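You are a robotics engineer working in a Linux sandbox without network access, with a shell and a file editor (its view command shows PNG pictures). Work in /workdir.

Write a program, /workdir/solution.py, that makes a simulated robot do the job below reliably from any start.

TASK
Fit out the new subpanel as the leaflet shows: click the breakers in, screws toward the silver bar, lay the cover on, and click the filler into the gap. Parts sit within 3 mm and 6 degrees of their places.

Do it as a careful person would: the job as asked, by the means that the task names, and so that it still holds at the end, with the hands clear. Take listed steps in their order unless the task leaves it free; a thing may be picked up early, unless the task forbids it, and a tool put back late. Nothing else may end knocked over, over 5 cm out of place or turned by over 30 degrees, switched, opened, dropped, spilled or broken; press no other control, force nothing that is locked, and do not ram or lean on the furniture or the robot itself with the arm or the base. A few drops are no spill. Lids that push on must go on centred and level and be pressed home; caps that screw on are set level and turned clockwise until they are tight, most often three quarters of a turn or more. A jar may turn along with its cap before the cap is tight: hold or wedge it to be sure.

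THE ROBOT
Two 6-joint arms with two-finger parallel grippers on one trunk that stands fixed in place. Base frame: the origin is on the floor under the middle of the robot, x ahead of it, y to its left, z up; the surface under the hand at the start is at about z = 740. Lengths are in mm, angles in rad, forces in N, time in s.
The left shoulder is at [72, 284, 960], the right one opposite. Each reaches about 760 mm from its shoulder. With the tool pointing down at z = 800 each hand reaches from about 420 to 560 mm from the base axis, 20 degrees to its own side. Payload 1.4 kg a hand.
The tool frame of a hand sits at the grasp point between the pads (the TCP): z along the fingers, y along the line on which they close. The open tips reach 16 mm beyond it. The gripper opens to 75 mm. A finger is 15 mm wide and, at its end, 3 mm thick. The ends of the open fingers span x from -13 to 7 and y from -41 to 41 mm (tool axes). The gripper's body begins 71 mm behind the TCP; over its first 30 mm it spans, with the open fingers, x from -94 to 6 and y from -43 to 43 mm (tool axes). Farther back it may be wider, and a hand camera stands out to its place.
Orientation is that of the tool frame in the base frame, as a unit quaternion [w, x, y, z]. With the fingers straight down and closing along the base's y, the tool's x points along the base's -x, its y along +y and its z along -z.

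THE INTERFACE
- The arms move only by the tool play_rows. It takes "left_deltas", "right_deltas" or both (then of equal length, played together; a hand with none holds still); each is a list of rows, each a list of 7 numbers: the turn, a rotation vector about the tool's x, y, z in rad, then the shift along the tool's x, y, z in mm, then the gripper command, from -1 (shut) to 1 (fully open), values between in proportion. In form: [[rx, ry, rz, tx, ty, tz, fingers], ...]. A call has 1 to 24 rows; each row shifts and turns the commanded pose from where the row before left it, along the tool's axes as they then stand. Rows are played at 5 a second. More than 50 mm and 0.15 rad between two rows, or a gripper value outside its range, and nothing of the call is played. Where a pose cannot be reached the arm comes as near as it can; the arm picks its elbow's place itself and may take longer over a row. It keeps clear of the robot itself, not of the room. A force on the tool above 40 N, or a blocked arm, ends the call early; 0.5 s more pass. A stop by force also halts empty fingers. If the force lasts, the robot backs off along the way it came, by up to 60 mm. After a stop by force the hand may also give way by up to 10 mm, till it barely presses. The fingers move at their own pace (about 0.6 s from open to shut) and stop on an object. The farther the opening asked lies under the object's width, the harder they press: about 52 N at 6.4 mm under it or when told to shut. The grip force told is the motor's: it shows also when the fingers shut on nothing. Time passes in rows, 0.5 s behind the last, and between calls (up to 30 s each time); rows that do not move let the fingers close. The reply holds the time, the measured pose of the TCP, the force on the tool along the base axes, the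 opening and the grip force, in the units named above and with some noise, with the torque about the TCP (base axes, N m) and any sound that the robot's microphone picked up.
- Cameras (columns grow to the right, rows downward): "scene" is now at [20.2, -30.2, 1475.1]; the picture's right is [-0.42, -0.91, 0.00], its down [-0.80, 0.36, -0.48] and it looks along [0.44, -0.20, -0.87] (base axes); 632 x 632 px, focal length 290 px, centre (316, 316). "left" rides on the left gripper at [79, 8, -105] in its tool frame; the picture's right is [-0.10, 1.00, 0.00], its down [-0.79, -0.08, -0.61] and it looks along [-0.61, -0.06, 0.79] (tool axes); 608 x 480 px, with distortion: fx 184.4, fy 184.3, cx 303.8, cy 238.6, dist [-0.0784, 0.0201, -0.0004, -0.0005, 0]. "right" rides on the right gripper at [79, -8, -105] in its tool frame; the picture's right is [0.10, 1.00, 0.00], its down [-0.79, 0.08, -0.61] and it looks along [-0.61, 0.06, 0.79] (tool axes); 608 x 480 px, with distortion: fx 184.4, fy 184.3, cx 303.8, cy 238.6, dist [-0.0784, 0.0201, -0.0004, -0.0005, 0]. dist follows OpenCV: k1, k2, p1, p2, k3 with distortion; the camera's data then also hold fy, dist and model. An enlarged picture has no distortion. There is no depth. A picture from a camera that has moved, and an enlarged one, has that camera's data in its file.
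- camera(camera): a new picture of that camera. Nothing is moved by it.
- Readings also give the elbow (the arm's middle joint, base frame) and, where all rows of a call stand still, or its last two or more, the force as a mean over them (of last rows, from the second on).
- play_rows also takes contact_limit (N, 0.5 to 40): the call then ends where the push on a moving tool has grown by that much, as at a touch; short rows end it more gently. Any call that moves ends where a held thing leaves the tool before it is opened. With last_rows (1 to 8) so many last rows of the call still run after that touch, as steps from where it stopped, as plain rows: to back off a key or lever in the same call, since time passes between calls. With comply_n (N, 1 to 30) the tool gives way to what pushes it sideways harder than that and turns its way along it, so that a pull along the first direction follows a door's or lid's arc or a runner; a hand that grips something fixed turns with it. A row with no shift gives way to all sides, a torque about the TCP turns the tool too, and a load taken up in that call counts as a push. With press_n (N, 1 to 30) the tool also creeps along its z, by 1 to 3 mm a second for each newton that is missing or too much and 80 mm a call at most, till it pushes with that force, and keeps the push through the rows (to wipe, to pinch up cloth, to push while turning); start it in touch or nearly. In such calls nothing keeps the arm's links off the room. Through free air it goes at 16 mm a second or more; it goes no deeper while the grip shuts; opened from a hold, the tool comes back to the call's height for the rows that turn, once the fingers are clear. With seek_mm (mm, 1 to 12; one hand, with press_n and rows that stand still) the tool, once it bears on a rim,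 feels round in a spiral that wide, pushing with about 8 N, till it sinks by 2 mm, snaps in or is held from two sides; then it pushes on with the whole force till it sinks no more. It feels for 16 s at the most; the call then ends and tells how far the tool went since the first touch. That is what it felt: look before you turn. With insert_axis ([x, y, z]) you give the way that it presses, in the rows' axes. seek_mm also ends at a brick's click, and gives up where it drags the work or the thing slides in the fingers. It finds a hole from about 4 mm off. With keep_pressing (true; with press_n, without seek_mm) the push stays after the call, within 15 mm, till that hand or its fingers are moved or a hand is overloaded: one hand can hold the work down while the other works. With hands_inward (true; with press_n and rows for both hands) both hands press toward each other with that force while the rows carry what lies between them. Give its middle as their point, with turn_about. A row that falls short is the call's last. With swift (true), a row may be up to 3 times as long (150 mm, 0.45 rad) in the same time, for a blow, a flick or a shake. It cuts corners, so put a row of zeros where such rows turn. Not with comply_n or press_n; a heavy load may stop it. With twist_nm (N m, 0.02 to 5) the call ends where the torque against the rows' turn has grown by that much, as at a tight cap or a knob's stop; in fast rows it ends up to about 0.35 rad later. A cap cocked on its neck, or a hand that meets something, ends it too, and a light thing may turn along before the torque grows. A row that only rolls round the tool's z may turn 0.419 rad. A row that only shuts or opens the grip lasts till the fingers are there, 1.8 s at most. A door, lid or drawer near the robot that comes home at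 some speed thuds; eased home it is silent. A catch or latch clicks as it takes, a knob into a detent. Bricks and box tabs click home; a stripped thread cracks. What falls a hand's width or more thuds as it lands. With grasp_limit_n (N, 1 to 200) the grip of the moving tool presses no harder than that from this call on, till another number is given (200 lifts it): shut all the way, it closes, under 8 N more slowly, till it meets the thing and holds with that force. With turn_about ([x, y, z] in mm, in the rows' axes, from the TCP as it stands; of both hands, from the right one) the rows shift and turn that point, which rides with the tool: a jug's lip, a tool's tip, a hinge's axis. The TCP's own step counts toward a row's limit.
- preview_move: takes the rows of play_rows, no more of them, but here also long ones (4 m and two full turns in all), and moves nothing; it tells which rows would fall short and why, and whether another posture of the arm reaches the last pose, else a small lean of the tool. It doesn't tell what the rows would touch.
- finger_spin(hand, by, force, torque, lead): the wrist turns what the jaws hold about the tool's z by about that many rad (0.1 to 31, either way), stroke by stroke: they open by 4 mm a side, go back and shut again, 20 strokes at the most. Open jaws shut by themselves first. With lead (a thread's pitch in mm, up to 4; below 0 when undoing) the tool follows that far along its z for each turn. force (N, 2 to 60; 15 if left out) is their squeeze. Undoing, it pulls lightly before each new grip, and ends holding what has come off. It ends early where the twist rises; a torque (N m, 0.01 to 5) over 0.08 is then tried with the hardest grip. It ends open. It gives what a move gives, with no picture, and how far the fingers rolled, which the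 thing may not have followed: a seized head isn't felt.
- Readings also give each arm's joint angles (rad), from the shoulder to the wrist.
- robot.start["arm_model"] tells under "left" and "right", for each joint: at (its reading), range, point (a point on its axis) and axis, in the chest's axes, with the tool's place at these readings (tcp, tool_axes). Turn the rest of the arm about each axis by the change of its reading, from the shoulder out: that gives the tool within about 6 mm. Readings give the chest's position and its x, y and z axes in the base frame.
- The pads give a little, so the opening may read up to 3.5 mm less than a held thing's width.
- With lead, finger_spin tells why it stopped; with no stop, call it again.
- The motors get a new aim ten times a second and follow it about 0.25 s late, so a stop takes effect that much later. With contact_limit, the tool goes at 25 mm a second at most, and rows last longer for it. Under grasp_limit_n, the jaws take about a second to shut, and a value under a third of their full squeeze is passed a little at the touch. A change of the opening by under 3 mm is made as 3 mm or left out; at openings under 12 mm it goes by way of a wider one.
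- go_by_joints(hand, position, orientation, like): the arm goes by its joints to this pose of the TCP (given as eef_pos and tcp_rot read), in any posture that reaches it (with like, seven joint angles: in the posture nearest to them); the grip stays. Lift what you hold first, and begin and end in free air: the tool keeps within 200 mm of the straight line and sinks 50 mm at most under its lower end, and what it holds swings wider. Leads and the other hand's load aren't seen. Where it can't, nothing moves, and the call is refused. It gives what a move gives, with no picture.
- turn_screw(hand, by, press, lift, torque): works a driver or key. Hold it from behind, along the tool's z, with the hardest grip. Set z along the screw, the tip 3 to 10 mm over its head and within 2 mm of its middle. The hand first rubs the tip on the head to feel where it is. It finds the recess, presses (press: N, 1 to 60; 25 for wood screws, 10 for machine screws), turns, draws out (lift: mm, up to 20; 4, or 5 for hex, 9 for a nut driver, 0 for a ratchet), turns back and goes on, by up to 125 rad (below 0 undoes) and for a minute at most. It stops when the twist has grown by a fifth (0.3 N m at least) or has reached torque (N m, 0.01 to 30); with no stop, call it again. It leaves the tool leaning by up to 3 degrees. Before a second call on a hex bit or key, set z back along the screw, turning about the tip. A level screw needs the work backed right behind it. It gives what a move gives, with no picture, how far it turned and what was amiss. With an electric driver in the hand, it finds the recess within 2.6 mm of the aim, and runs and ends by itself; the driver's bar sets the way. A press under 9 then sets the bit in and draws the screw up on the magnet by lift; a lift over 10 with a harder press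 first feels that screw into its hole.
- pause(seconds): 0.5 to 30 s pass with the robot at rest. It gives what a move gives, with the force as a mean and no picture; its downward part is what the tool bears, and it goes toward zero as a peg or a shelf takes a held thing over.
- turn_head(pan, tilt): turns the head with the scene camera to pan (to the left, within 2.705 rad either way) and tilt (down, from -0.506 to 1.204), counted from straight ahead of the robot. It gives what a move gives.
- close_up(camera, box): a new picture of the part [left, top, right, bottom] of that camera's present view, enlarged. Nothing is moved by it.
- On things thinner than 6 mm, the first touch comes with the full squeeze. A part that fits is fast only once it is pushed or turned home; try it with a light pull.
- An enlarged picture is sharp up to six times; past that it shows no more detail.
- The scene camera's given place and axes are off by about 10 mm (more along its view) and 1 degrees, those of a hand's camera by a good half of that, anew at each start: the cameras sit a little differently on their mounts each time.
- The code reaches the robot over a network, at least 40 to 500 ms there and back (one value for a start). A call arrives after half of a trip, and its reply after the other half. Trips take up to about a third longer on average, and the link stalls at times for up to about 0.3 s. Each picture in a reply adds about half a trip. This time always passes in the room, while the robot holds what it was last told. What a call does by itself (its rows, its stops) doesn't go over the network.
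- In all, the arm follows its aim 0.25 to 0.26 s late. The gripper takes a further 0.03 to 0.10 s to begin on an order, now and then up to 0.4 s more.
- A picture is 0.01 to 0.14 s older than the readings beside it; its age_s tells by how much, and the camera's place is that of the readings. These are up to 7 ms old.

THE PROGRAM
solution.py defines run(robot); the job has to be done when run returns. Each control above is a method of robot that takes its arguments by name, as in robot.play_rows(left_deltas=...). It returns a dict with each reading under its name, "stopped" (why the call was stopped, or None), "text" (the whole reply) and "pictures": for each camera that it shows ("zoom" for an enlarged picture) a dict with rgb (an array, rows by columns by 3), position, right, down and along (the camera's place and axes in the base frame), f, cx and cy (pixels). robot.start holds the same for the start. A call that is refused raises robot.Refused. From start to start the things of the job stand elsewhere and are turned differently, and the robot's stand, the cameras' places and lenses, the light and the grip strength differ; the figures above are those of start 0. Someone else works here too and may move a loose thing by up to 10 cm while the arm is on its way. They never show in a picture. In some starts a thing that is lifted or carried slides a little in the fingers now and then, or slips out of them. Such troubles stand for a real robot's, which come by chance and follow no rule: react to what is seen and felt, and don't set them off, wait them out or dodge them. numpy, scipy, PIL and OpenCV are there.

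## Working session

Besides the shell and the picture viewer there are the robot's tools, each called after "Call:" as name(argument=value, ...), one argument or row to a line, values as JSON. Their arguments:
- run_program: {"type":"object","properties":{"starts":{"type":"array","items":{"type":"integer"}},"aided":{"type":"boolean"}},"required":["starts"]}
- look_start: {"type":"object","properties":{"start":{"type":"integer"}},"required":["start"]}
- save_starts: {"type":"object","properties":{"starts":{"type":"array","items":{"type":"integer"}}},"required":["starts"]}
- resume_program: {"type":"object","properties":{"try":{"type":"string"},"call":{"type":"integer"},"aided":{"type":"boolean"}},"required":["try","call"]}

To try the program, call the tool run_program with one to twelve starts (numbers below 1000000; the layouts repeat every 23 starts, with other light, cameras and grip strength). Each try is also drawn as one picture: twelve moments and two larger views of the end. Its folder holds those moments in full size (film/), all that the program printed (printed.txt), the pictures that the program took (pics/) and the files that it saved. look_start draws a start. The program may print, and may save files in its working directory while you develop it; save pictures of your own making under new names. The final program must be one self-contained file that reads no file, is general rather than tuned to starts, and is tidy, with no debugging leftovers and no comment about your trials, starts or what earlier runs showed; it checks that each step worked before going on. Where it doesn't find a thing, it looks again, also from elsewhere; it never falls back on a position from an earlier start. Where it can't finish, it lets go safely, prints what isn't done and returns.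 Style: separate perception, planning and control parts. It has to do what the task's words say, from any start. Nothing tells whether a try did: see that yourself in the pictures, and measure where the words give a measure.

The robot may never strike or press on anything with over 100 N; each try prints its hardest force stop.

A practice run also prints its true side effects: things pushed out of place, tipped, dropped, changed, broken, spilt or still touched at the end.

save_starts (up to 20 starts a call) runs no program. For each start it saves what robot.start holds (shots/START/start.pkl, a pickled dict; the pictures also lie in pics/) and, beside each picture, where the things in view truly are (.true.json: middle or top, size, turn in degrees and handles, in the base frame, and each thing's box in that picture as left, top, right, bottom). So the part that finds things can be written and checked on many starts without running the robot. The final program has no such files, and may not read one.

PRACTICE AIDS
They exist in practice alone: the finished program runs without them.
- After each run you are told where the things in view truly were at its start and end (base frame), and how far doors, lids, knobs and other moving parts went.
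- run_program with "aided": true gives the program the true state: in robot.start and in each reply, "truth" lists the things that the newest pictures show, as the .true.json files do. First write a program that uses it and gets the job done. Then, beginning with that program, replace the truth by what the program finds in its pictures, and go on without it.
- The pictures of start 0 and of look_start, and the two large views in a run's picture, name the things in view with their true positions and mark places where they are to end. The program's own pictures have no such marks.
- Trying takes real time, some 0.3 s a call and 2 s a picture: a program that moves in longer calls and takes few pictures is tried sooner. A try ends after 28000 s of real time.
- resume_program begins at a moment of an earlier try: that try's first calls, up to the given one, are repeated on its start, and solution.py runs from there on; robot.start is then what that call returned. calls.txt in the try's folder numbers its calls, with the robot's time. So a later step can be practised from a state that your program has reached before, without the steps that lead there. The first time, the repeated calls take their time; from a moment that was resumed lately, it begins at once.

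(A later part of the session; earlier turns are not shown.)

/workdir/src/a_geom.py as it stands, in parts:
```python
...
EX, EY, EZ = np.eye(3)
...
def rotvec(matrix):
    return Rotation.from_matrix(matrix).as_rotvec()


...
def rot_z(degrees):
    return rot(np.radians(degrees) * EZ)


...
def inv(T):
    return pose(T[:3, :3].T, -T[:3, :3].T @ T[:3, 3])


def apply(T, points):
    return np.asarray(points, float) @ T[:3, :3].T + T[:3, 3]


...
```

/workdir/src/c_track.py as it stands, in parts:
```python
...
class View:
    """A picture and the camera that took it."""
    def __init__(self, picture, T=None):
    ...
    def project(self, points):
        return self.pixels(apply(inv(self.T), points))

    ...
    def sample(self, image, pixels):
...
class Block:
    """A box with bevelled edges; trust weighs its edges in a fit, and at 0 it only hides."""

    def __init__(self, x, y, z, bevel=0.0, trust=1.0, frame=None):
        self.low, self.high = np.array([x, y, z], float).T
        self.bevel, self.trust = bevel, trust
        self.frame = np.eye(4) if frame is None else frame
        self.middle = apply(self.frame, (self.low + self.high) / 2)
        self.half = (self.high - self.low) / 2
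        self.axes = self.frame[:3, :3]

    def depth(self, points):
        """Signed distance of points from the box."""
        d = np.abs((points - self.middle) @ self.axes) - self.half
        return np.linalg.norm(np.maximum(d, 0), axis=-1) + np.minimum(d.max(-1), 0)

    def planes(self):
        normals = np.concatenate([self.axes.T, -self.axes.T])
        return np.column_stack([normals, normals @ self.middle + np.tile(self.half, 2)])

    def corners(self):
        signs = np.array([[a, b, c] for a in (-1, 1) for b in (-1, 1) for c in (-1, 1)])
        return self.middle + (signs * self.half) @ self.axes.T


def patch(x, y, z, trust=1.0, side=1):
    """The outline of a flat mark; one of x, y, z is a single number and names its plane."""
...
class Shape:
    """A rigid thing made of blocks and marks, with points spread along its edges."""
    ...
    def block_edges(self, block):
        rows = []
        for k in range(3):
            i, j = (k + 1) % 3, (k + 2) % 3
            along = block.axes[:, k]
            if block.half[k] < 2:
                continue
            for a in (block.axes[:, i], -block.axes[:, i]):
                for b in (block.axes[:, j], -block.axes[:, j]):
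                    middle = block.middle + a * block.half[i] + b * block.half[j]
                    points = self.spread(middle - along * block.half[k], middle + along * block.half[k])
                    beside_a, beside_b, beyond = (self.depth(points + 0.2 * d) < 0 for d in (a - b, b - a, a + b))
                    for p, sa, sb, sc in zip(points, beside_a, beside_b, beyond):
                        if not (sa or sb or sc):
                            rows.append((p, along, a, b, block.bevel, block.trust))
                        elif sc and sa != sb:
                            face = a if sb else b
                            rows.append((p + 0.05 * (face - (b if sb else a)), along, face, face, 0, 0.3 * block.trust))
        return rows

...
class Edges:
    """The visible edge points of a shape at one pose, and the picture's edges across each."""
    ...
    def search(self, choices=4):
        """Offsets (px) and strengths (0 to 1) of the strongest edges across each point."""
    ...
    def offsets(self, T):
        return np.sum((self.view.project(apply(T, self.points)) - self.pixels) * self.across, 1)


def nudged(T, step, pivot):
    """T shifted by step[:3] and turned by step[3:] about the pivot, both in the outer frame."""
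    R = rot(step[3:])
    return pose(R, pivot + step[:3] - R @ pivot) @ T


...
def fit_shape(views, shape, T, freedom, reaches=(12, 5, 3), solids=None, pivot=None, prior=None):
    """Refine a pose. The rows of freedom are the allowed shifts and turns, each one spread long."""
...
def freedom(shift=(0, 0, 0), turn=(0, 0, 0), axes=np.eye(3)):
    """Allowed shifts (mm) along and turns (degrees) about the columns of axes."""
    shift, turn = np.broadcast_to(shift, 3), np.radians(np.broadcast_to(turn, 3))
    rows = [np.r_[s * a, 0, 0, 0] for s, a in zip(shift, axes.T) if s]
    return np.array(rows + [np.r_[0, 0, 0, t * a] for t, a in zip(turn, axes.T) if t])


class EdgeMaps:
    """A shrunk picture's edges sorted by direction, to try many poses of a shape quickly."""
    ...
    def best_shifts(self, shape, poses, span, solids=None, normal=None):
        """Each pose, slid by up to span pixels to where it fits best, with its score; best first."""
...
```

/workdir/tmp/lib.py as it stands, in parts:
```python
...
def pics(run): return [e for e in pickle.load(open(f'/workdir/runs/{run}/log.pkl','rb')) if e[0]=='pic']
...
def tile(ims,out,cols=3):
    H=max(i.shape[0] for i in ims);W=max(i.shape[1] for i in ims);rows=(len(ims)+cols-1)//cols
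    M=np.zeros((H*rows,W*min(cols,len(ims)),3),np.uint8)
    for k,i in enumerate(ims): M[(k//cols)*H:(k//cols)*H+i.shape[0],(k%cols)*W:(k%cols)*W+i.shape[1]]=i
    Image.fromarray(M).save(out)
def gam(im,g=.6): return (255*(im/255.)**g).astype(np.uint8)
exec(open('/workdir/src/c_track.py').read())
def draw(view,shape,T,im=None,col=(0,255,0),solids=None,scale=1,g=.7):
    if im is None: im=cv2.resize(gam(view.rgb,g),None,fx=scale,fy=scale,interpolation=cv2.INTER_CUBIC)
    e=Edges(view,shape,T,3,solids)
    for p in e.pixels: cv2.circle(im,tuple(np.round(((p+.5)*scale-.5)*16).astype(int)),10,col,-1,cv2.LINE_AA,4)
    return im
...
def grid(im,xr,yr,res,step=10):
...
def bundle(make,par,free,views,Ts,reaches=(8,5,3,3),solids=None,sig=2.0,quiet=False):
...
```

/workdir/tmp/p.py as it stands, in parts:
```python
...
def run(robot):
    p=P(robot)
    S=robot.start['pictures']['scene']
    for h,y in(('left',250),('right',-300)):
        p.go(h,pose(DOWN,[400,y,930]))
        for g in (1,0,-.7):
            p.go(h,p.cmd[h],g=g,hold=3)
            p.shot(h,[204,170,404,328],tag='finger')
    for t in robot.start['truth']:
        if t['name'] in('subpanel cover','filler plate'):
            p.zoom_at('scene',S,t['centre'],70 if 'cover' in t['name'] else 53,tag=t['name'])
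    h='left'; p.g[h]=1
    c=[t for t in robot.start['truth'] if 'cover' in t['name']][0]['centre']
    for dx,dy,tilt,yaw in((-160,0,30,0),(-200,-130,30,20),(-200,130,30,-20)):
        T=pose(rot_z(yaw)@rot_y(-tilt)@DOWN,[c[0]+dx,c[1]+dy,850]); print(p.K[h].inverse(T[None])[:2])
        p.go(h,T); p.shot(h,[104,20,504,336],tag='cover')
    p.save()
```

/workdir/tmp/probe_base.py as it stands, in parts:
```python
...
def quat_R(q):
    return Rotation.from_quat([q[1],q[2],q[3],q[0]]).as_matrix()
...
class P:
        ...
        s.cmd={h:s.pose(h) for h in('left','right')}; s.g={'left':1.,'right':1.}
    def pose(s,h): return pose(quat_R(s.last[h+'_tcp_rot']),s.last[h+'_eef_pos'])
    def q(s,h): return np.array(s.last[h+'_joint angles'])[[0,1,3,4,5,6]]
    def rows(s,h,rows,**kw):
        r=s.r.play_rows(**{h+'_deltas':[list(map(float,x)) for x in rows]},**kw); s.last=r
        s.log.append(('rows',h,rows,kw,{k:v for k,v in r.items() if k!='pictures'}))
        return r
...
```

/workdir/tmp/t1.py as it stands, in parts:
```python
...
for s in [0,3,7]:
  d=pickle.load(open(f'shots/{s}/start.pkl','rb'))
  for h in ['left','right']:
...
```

View /workdir/tmp/a.png

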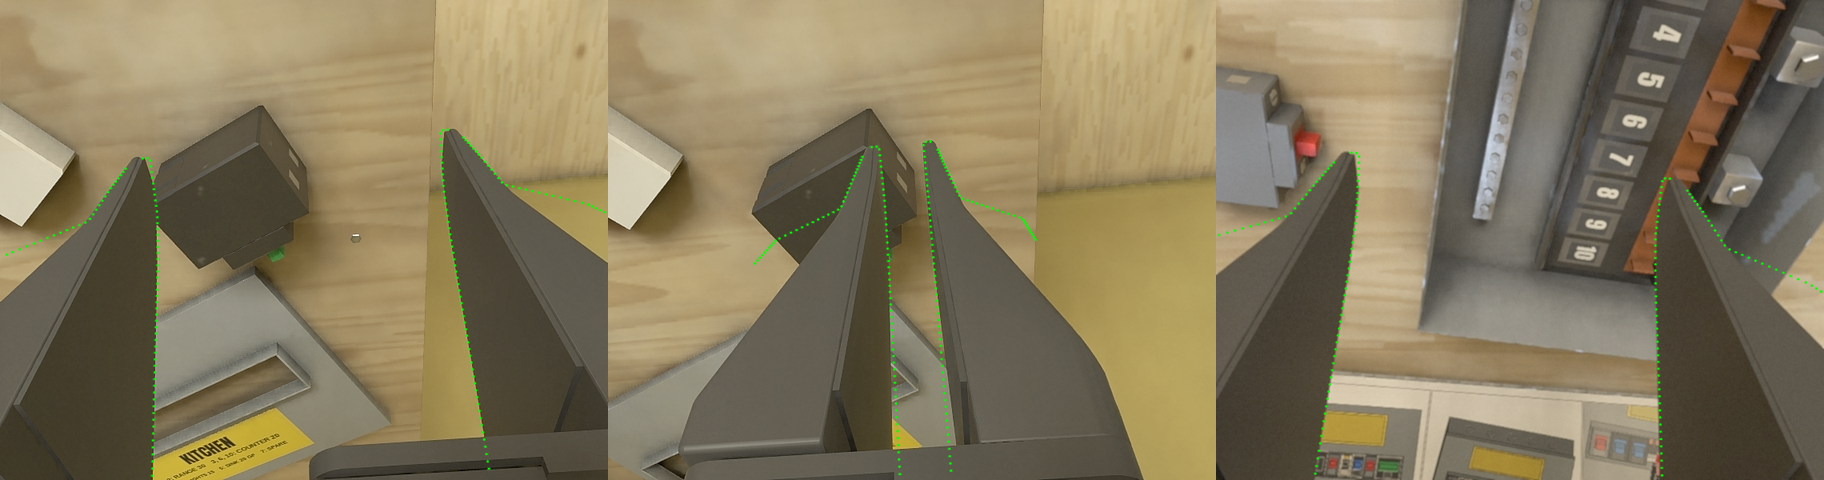

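View /workdir/tmp/b.png

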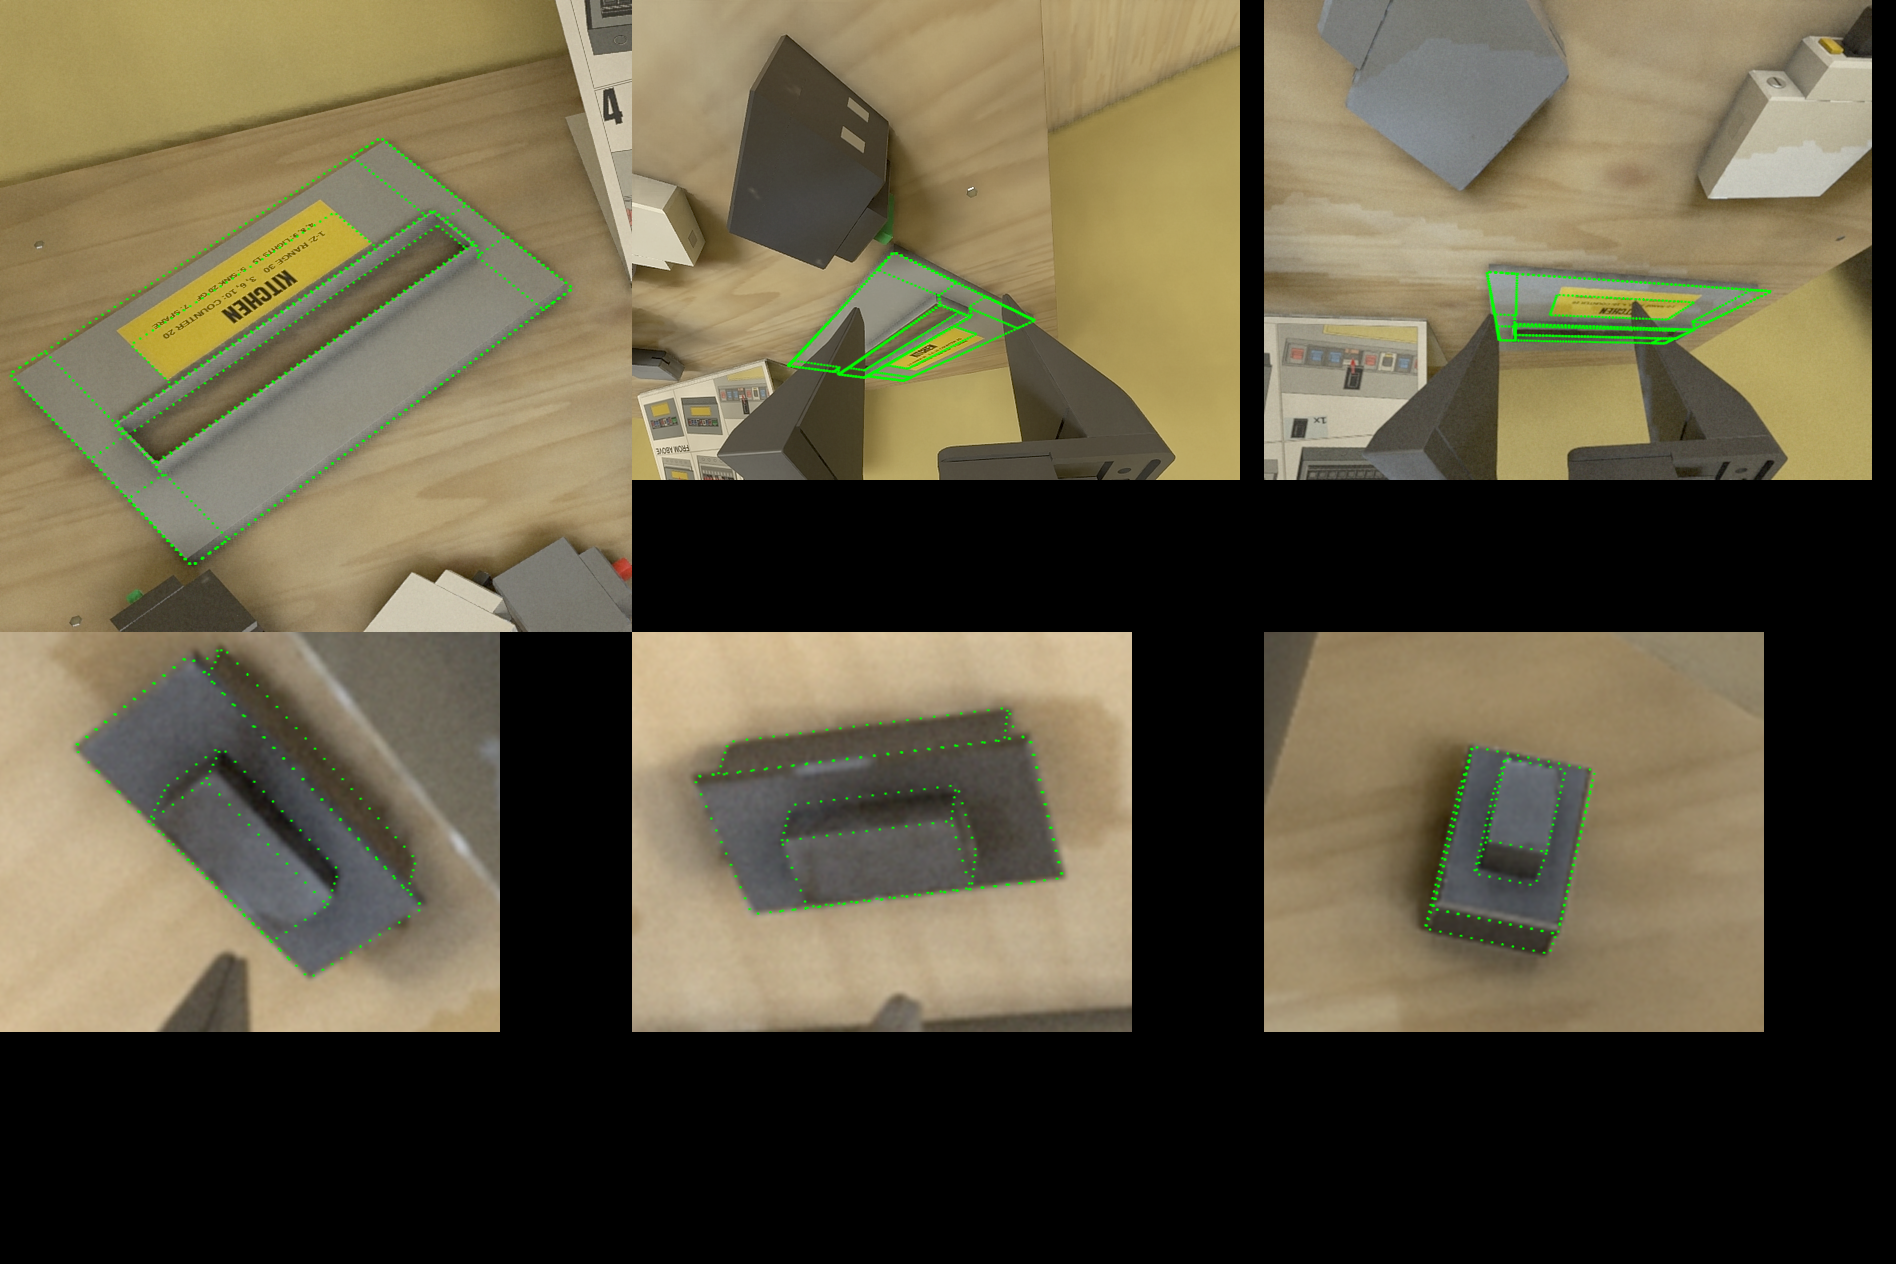

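```bash
cd /workdir; cat > tmp/t.py <<'EOF'
exec(open('tmp/lib.py').read())
L=pics('007_start8'); M=pics('007_start5')
D=[]
for R_,c0 in((L,0),(M,2)):
  for k,(e,h) in enumerate(zip(R_[:6],['left']*3+['right']*3)):
    v=View(e[3]); T=pose(quat_R(e[5][h+'_tcp_rot']),e[5][h+'_eef_pos']); v.T=inv(T)@v.T; D.append((v,e[5][h+'_finger_gap'],c0+k//3))
for k in range(len(D)): D[k][0].T=D[3*(k//3)][0].T
v=D[2][0]
def bp(l,r,d):
    P=[apply(v.T,np.r_[(np.array(u)-v.centre)/v.f,1]*d) for u in(l,r)]
    return np.array([(P[0][0]+P[1][0])/2,(P[1][1]-P[0][1])/2-5.4,(P[0][2]+P[1][2])/2])
pts=np.array([bp((283,450),(347,443),128),bp((281,300),(330,297),135),bp((278,205),(319,200),139),bp((274,175),(316,170),138),bp((268,147),(317,142),135.4),
  bp((260,147),(326,142),135),bp((234,205),(357,202),123.6),bp((160,290),(420,272),106),bp((110,350),(470,332),94)])
print(pts)
def make(P,g):
    Mk=[];n=np.array([.6,0,-.8])
    for s in(-1,1):
        Q=(P+[0,g/2,0])*[1,s,1]; Mk+=[(a,b,n,1) for a,b in zip(Q,Q[1:])]
    return Shape([Block((-1,1),(-1,1),(400,401),trust=0)],Mk,spacing=1.5)
Fr=freedom(4,.5);X=np.zeros((4,6));pv=np.array([79,0,-105.])
def locate(v,g,P,shrink):
    sh=make(P,g); al=v.T[:3,2]
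    r=EdgeMaps(v,shrink).best_shifts(sh,[pose(None,al*d) for d in range(-12,13,3)],v.f[0]*.12)
    return max((fit_shape([v],sh,T,Fr,reaches=(6,4,3),prior=np.eye(4),pivot=pv) for _,T in r[:3]),key=lambda f:f.score)
for c in range(4):
    v,g,_=D[3*c]; f=locate(v,g,pts,3); X[c,3:]=rotvec(f.T[:3,:3])/np.radians(.5); X[c,:3]=(apply(f.T,pv)-pv)/4; print(f.score,X[c])
n=pts.size
for reach in(8,6,4,3,3,3):
    Js=[];F=[];S=[];W=[]
    for v,g,c in D:
        sh=make(pts,g);T=nudged(np.eye(4),X[c]@Fr,pv); e=Edges(v,sh,T,reach); f,s=e.search(); J=np.zeros((len(f),n+24))
        for k in range(n):
            s2=make(pts+1e-4*np.eye(n)[k].reshape(-1,3),g)
            if len(s2.points)==len(sh.points): J[:,k]=np.sum((v.project(apply(T,s2.points[e.index]))-e.pixels)*e.across,1)/1e-4*1
        for k in range(6): J[:,n+6*c+k]=e.offsets(nudged(T,Fr[k]*.01,pv))/.01
        Js.append(J);F.append(f);S.append(s);W.append(e.weights)
    J,F,S,W=map(np.concatenate,(Js,F,S,W)); x=np.zeros(n+24); x0=np.r_[np.zeros(n),X.ravel()]
    for width in np.geomspace(.55*reach,max(.2*reach,.7),8):
        miss=F-(J@x)[:,None]; b=S*np.exp(-.5*(miss/width)**2); sh_=b/(b.sum(1,keepdims=True)+.15)*W[:,None]/width**2
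        H=(J.T*sh_.sum(1))@J+np.eye(n+24); x=x+np.linalg.solve(H,J.T@(sh_*miss).sum(1)-x-x0)
    pts=pts+x[:n].reshape(-1,3); X+=x[n:].reshape(4,6)
print(pts); print(X@Fr*[1,1,1,57,57,57]); print((S*np.exp(-.5*(miss/1.3)**2)).max(1).mean())
tile([draw(v,make(pts,g),nudged(np.eye(4),X[c]@Fr,pv)) for v,g,c in (D[0],D[2],D[9])],'tmp/a.png')
A=[]
for s in range(12):
    d=pickle.load(open(f'shots/{s}/start.pkl','rb'))
    for h in('left','right'):
        v=View(d['pictures'][h]); v.T=inv(pose(quat_R(d[h+'_tcp_rot']),d[h+'_eef_pos']))@v.T
        f=locate(v,d[h+'_finger_gap'],pts,1); A.append(np.r_[f.score,f.T[:3,3],np.degrees(rotvec(f.T[:3,:3]))])
A=np.array(A); print(A[:6]); print('min score',A[:,0].min()); print(A[0::2].mean(0),A[1::2].mean(0),A.std(0))
pickle.dump((pts,A),open('tmp/fing.pkl','wb'))
def cover(p):
    g=p.get;X,Y,t,cx,y0,y1,w=157,g('Y'),g('t'),g('cx'),g('y0'),g('y1'),1.5
    B=[Block((-X,X),(-Y,y0+w),(0,t)),Block((-X,X),(y1-w,Y),(0,t)),Block((-X,-cx+w),(-Y,Y),(0,t)),Block((cx-w,X),(-Y,Y),(0,t))]
    H=g('H')
    B+=[Block((-cx,cx),(y0,y0+w),(t-1,H)),Block((-cx,cx),(y1-w,y1),(t-1,H)),Block((-cx,-cx+w),(y0,y1),(t-1,H)),Block((cx-w,cx),(y0,y1),(t-1,H))]
    return Shape(B,patch((-g('lx'),g('lx')),(g('l0'),g('l1')),t+.02),spacing=5)
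par=dict(Y=105,t=9,cx=131,y0=-10,y1=38,H=21,lx=85,l0=-84,l1=-18)
V=[];Ts=[]
import json
for fn,c,yaw in(('runs/003_start7/pics/005_zoom',(681,338),84),):
    p=json.load(open(fn+'.json')); p['rgb']=np.array(Image.open(fn+'.png').convert('RGB')); V.append(View(p)); Ts.append(pose(rot_z(yaw),[*c,740]))
for R_,c,yaw in((L,(737,116),117),(M,(776,146),-95)):
    V.append(View(R_[6][3])); Ts.append(pose(rot_z(yaw),[*c,740]))
ims=[]
for i,v in enumerate(V):
    sh=cover(par); T=EdgeMaps(v,3).best_shifts(sh,[Ts[i]],40)[0][1]
    Ts[i]=fit_shape([v],sh,T,freedom(10,.5),reaches=(8,5)).T
par,Ts=bundle(cover,par,[k for k in par if k!='Y'],V,Ts,reaches=(8,5,3,3),sig=1)
tile([draw(v,cover(par),T)[50:580] for v,T in zip(V,Ts)],'tmp/b.png')
EOF
time python3 tmp/t.py
```

```text
[[-43.09   2.23 -38.91]
 [-20.41   0.74 -12.58]
 [ -3.72  -0.09   5.33]
 [  3.02   0.     9.24]
 [ 10.06   0.78  11.39]
 [ 10.26   2.88  11.04]
 [  5.44   8.67  -7.07]
 [  4.16  20.19 -30.38]
 [  4.51  25.98 -45.27]]
0.7381944480827074 [ 0.   -1.01  0.28 -1.15  1.32 -1.49]
0.6841251867516284 [-1.29  1.81 -0.34  3.28  2.66  2.5 ]
0.78177446519153 [-1.26 -1.68  0.9  -2.48  0.72 -2.5 ]
0.7379278137938134 [-1.05  0.09 -2.55  1.23  2.66  1.09]
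[[-45.6    2.13 -36.76]
 [-16.27   0.15  -4.26]
 [ -5.81  -0.08   6.32]
 [ -1.94  -0.08   9.88]
 [  7.59   0.04  10.31]
 [  7.96   2.83  11.19]
 [  8.03   7.83 -16.9 ]
 [  8.3   14.47 -33.33]
 [  7.74  20.87 -47.55]]
[[  3.38  -0.36   0.58   0.68  -0.25   0.04]
 [ -1.3    2.44  -1.49   0.03   0.25   0.19]
 [ -1.51  -1.35   3.53   0.43  -0.57   0.08]
 [ -0.44  -3.24 -10.46  -0.44   0.47  -0.39]]
0.8740440285197708
[[ 0.84  2.47 -3.89  0.42  0.01 -0.5   0.17]
 [ 0.94  1.13 -3.71  0.6   0.23 -0.29  0.  ]
 [ 0.93 -4.53 -5.86  3.2   0.11  0.17  0.11]
 [ 0.86 -8.61 -2.66 11.59  0.25  0.03  0.05]
 [ 0.83  1.23 -0.43  3.43 -0.02 -0.24  0.12]
 [ 0.84  3.56  1.45 -1.42 -0.08 -0.45  0.17]]
min score 0.8049889853336705
[ 0.9  -0.06 -1.61  1.62  0.08 -0.31 -0.02] [ 0.87  0.34  0.14  2.08  0.13 -0.2  -0.02] [0.04 4.31 2.67 5.   0.31 0.23 0.19]
score 0.70 t=9.49(0.07) cx=131.48(0.05) y0=-8.82(0.05) y1=39.42(0.05) H=21.51(0.07) lx=85.93(0.06) l0=-89.31(0.08) l1=-14.97(0.19)
real	0m9.043s
user	0m9.870s
sys	0m0.366s
```

View /workdir/tmp/a.png

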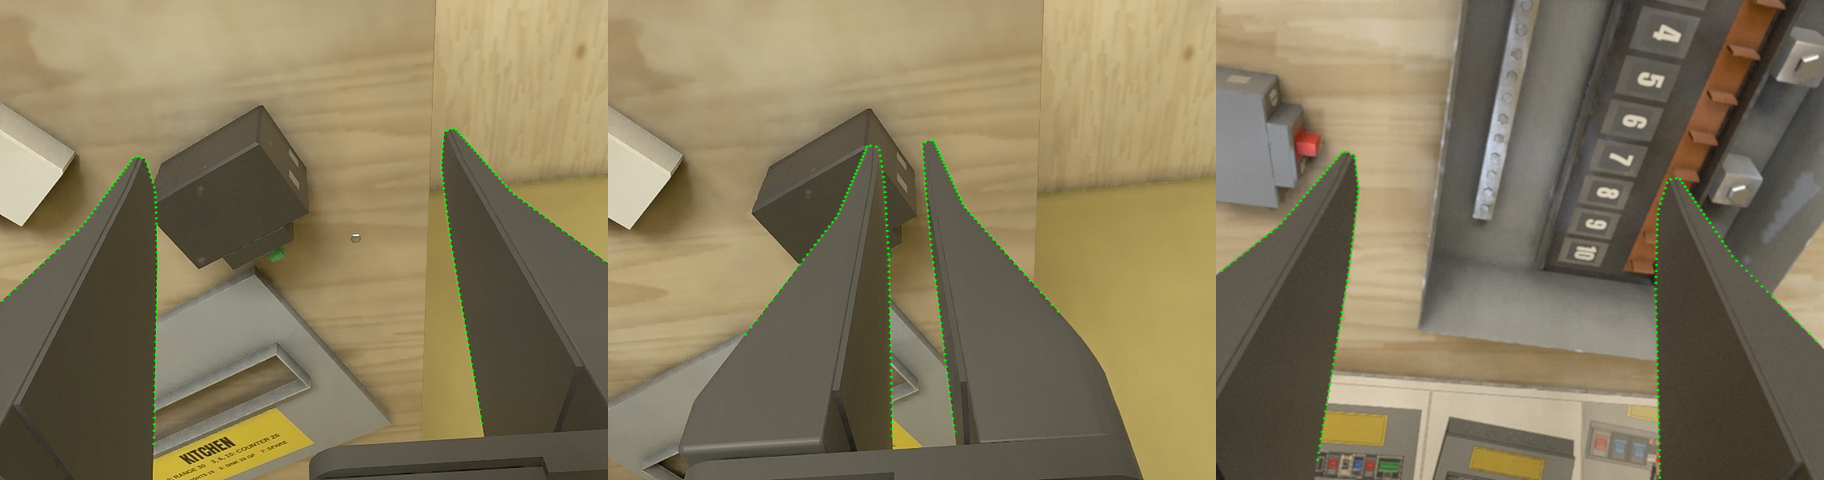

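View /workdir/tmp/b.png

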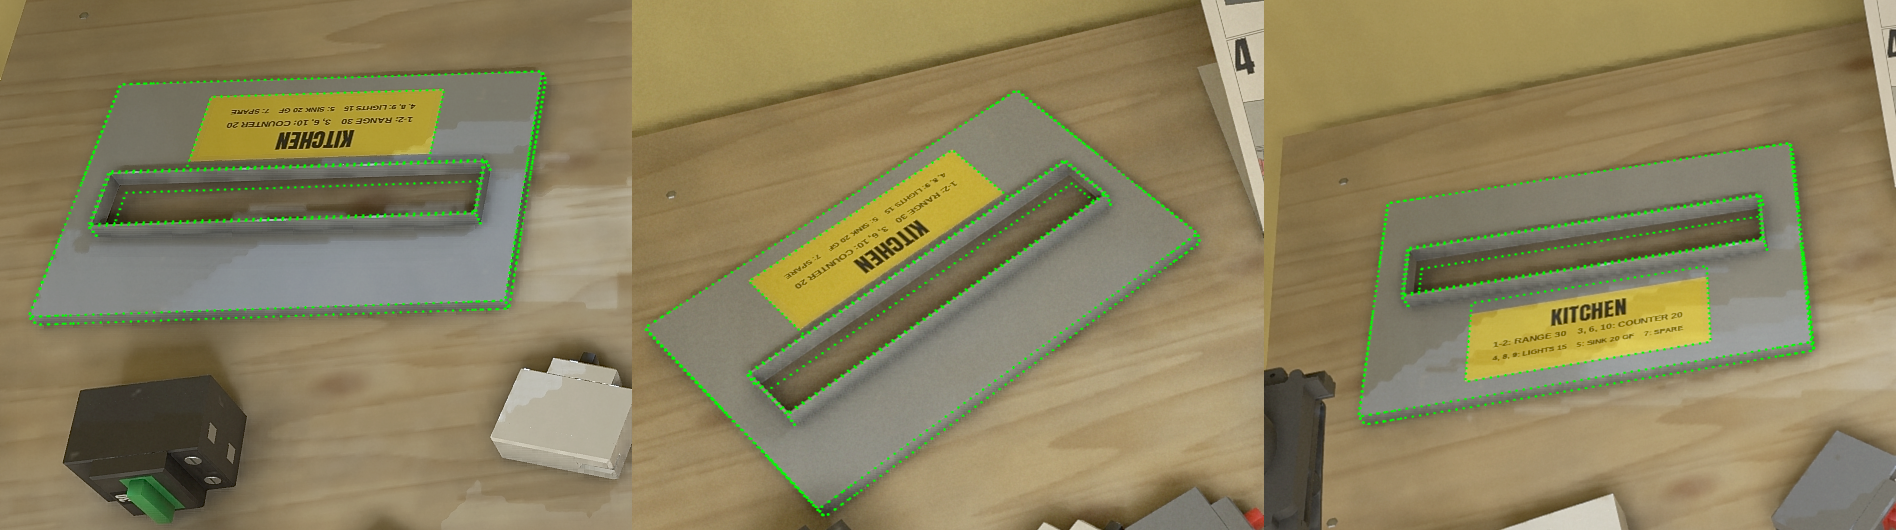

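```bash
cd /workdir; python3 - <<'EOF'
s=open('src/c_track.py').read()
s=s.replace('''    def __init__(self, x, y, z, bevel=0.0, trust=1.0, frame=None):
        self.low, self.high = np.array([x, y, z], float).T
        self.bevel, self.trust = bevel, trust
''','''    def __init__(self, x, y, z, bevel=0.0, trust=1.0, frame=None, foot=None):
        self.low, self.high = np.array([x, y, z], float).T
        self.bevel, self.trust = bevel, trust
        self.foot = bevel if foot is None else foot
''')
s=s.replace('''                            rows.append((p, along, a, b, block.bevel, block.trust))
''','''                            bevel = block.foot if min(a[2], b[2]) < -0.5 else block.bevel
                            rows.append((p, along, a, b, bevel, block.trust))
''')
open('src/c_track.py','w').write(s)
EOF
cat > tmp/t.py <<'EOF'
exec(open('tmp/lib.py').read())
L=pics('006_start7'); res=pickle.load(open('tmp/br.pkl','rb'))
def make(p):
    g=p.get; W=g('W')
    B=[Block((-W,W),(-g('L'),g('L')),(0,g('h')),g('bev'),foot=g('foot')),Block((-W+g('dn'),W-g('dn')),(-g('n'),g('n')),(g('h')-2,g('nh')),g('bev')),
       Block((-g('tw'),g('tw')),(g('t0'),g('t1')),(g('nh')-2,g('th')),1)]
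    return Shape(B,spacing=2.5)
name='double breaker'; V=[View(e[3]) for e in L if e[2]==name]
for bev,foot in((.3,1.5),(.6,2.5),(1,2),(1,3),(1.5,3),(1.5,1.5)):
    par=dict(W=25.2,L=38,h=51.5,bev=bev,foot=foot,dn=.1,n=21,nh=63.5,tw=19,t0=-7.3,t1=1.3,th=74.5)
    print(bev,foot,end=' '); par,Ts=bundle(make,par,['L','h','n','nh','tw','t0','t1','th'],V,res[name][1],reaches=(5,3,3),sig=1)
def rect(v,T,o,a,b,ar,br,res=.2):
    A,B=np.meshgrid(np.arange(*ar,res),np.arange(br[1],br[0],-res)); P=np.array(o,float)+A[...,None]*a+B[...,None]*b
    return grid(gam(v.sample(v.rgb,v.project(apply(T,P)))),ar,br,res,5)
Ts=res[name][1]
ims=[rect(V[2],Ts[2],[0,0,50.7],EY,EX,(-40,40),(-28,28)),rect(V[2],Ts[2],[0,0,62.5],EY,EX,(-40,40),(-28,28)),rect(V[3],Ts[3],[0,-38,0],EZ,EX,(-5,75),(-28,28)),rect(V[0],Ts[0],[0,38,0],EZ,EX,(-5,75),(-28,28))]
tile(ims,'tmp/a.png',4)
EOF
python3 tmp/t.py
```

```text
0.3 1.5 score 0.74 L=37.41(0.08) h=50.39(0.10) n=20.62(0.05) nh=62.17(0.13) tw=18.98(0.09) t0=-7.35(0.05) t1=1.38(0.05) th=73.22(0.14)
0.6 2.5 score 0.73 L=37.11(0.08) h=50.45(0.10) n=20.47(0.05) nh=62.07(0.13) tw=18.91(0.08) t0=-7.21(0.05) t1=1.43(0.05) th=73.10(0.15)
1 2 score 0.73 L=37.21(0.08) h=50.23(0.10) n=20.58(0.05) nh=61.75(0.13) tw=18.86(0.08) t0=-7.21(0.05) t1=1.44(0.05) th=72.68(0.14)
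1 3 score 0.72 L=36.87(0.08) h=50.31(0.11) n=20.41(0.05) nh=61.71(0.13) tw=18.76(0.08) t0=-7.13(0.05) t1=1.43(0.05) th=72.62(0.15)
1.5 3 score 0.73 L=36.89(0.08) h=50.15(0.10) n=20.52(0.05) nh=61.37(0.13) tw=18.62(0.08) t0=-7.05(0.05) t1=1.46(0.05) th=72.23(0.15)
1.5 1.5 score 0.73 L=37.08(0.08) h=49.62(0.10) n=20.62(0.05) nh=61.01(0.13) tw=18.77(0.08) t0=-7.13(0.05) t1=1.46(0.05) th=71.78(0.14)
```

View /workdir/tmp/a.png

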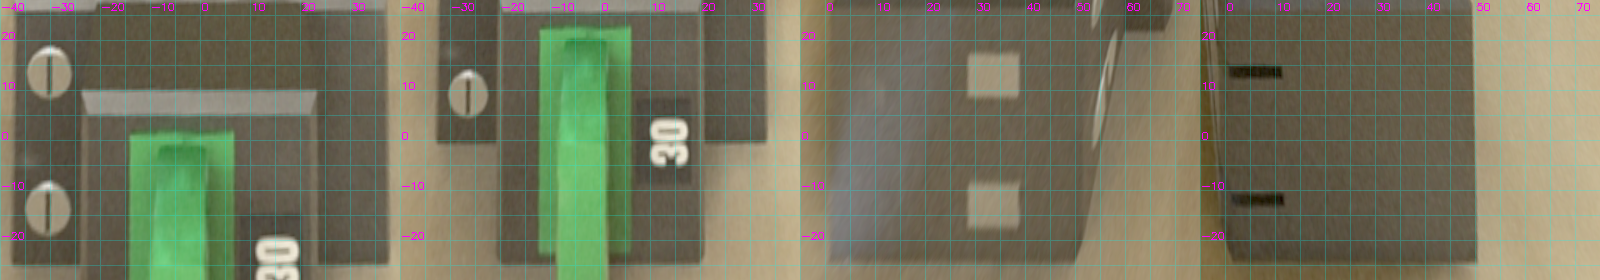

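```bash
cd /workdir; python3 - <<'EOF'
s=open('src/c_track.py').read()
s=s.replace('''    """A box with bevelled edges; trust weighs its edges in a fit, and at 0 it only hides."""

    def __init__(self, x, y, z, bevel=0.0, trust=1.0, frame=None, foot=None):
        self.low, self.high = np.array([x, y, z], float).T
        self.bevel, self.trust = bevel, trust
        self.foot = bevel if foot is None else foot
''','''    """A box with edges bevelled along x, y, z. Trust weighs its edges in a fit; at 0 it only hides."""

    def __init__(self, x, y, z, bevel=0.0, trust=1.0, frame=None):
        self.low, self.high = np.array([x, y, z], float).T
        self.bevel, self.trust = np.broadcast_to(bevel, 3), trust
''')
s=s.replace('''                            bevel = block.foot if min(a[2], b[2]) < -0.5 else block.bevel
                            rows.append((p, along, a, b, bevel, block.trust))
''','''                            rows.append((p, along, a, b, block.bevel[k], block.trust))
''')
open('src/c_track.py','w').write(s)
EOF
cat > tmp/t.py <<'EOF'
exec(open('tmp/lib.py').read())
L=pics('006_start7'); res=pickle.load(open('tmp/br.pkl','rb'))
def make(p):
    g=p.get; W=g('W'); b=(g('b0'),g('b1'),g('b0'))
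    B=[Block((-W,W),(-g('L'),g('L')),(0,g('h')),b),Block((-W+g('dn'),W-g('dn')),(-g('n'),g('n')),(g('h')-2,g('nh')),b),
       Block((-g('tw'),g('tw')),(g('t0'),g('t1')),(g('nh')-2,g('th')),1)]
    return Shape(B,spacing=2.5)
for name,W,tw in(('double breaker',25.2,19),('ground fault breaker',12.5,6)):
  V=[View(e[3]) for e in L if e[2]==name]
  for b0,b1 in((0,1),(0,1.5),(0,2),(0,2.5),(.4,2)):
    par=dict(W=W,L=38,h=51.5,b0=b0,b1=b1,dn=.1,n=21,nh=63.5,tw=tw,t0=-7.3,t1=1.3,th=74.5)
    print(b0,b1,end=' '); par,Ts=bundle(make,par,['W','h','n','nh','tw','t0','t1','th'],V,res[name][1],reaches=(5,3,3),sig=1)
L=pics('005_start8'); par,Ts=pickle.load(open('tmp/pan2.pkl','rb'))
def make(p):
    g=p.get; w=g('w'); X=g('X');Y=g('Y');f=g('f');H=69
    B=[Block((-X,X),(-Y,Y),(0,1.5),trust=0),Block((-X,X),(-Y,-Y+w),(0,H)),Block((-X,X),(Y-w,Y),(0,H)),Block((-X,-X+w),(-Y,Y),(0,H)),Block((X-w,X),(-Y,Y),(0,H))]
    B+=[Block((-g('bx'),g('bx')),(g('by0'),g('by1')),(0,g('bz')),.5)]
    B+=[Block((s*g('lx')-g('lw'),s*g('lx')+g('lw')),(g('ly0'),g('ly1')),(0,g('lz')),1) for s in(-1,1)]
    B+=[Block((-g('px'),g('px')),(-28,56),(0,f),trust=0)]
    B+=[Block((-131,131),(g('r0')-3,g('r0')),(0,g('rz')),trust=.5),Block((-131,131),(g('r1'),g('r1')+3),(0,g('rz')),trust=.5)]
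    M=patch((-g('cx'),g('cx')),(g('cy0'),g('cy1')),g('cz'))
    for k in range(10):
        x=(k-4.5)*g('pitch')
        M+=patch((x-g('nw'),x+g('nw')),(g('ny0'),g('ny1')),f+.02)
        B+=[Block((x-g('fw'),x+g('fw')),(g('fy0'),g('fy1')),(f,g('fz')),trust=.3)]
    return Shape(B,M,spacing=4)
V=[View(L[k][3]) for k in (1,4,7,13)]+[View(L[k+1][3]) for k in (1,4,7,13)]
for w in(.8,1.5):
    p=dict(par,w=w,pitch=25.4,fw=.5,X=152,Y=100,r0=-25,r1=55,rz=28,fy1=50.5)
    bundle(make,p,['X','Y','f','bx','by0','by1','bz','lz','ly0','ly1','cx','cy0','cy1','cz','nw','ny0','ny1','fy0','fy1','fz','r0','r1','rz'],V,Ts[:8],reaches=(5,3,3),sig=1)
EOF
python3 tmp/t.py
```

```text
0 1 score 0.71 W=26.02(0.05) h=51.29(0.04) n=20.96(0.03) nh=63.46(0.05) tw=19.72(0.09) t0=-7.52(0.05) t1=1.40(0.05) th=74.58(0.06)
0 1.5 score 0.70 W=26.33(0.06) h=51.70(0.04) n=20.95(0.03) nh=63.89(0.05) tw=20.05(0.10) t0=-7.49(0.05) t1=1.38(0.05) th=75.02(0.06)
0 2 score 0.69 W=26.64(0.06) h=52.06(0.04) n=20.91(0.03) nh=64.32(0.05) tw=20.34(0.10) t0=-7.49(0.05) t1=1.33(0.05) th=75.43(0.06)
0 2.5 score 0.69 W=26.93(0.06) h=52.46(0.04) n=20.88(0.03) nh=64.71(0.05) tw=20.49(0.10) t0=-7.47(0.05) t1=1.31(0.05) th=75.84(0.06)
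0.4 2 score 0.73 W=26.52(0.06) h=51.86(0.04) n=20.98(0.03) nh=63.85(0.05) tw=19.99(0.10) t0=-7.39(0.05) t1=1.38(0.05) th=75.09(0.06)
0 1 score 0.79 W=12.76(0.05) h=51.94(0.07) n=21.08(0.05) nh=64.07(0.08) tw=6.81(0.14) t0=-7.25(0.11) t1=1.51(0.12) th=75.07(0.12)
0 1.5 score 0.79 W=12.94(0.06) h=52.48(0.07) n=21.06(0.05) nh=64.58(0.08) tw=6.93(0.14) t0=-7.24(0.11) t1=1.50(0.12) th=75.36(0.12)
0 2 score 0.78 W=13.31(0.06) h=52.72(0.07) n=21.03(0.05) nh=64.90(0.08) tw=6.99(0.14) t0=-7.25(0.11) t1=1.49(0.12) th=75.66(0.12)
0 2.5 score 0.78 W=13.52(0.06) h=53.14(0.07) n=21.04(0.05) nh=65.34(0.08) tw=6.98(0.14) t0=-7.24(0.11) t1=1.54(0.12) th=76.02(0.12)
0.4 2 score 0.80 W=13.25(0.05) h=52.60(0.07) n=21.06(0.06) nh=64.63(0.08) tw=6.86(0.15) t0=-7.24(0.12) t1=1.52(0.13) th=75.32(0.12)
score 0.79 X=152.97(0.09) Y=100.00(0.05) f=17.04(0.08) bx=100.17(0.12) by0=-76.10(0.06) by1=-64.15(0.06) bz=15.45(0.16) lz=27.35(0.12) ly0=62.29(0.04) ly1=85.93(0.05) cx=125.20(0.08) cy0=32.81(0.03) cy1=51.07(0.03) cz=17.08(0.09) nw=10.77(0.01) ny0=-14.12(0.03) ny1=15.98(0.03) fy0=34.69(0.06) fy1=49.23(0.06) fz=29.01(0.14) r0=-25.90(0.03) r1=55.83(0.03) rz=25.49(0.09)
score 0.78 X=152.87(0.09) Y=100.34(0.05) f=16.71(0.08) bx=100.18(0.12) by0=-76.12(0.06) by1=-64.16(0.06) bz=15.04(0.16) lz=27.02(0.12) ly0=62.31(0.04) ly1=85.95(0.05) cx=125.23(0.08) cy0=32.83(0.03) cy1=51.09(0.03) cz=16.74(0.09) nw=10.77(0.01) ny0=-14.12(0.03) ny1=15.99(0.03) fy0=34.70(0.06) fy1=49.24(0.06) fz=28.71(0.14) r0=-25.89(0.03) r1=55.85(0.03) rz=25.15(0.09)
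```

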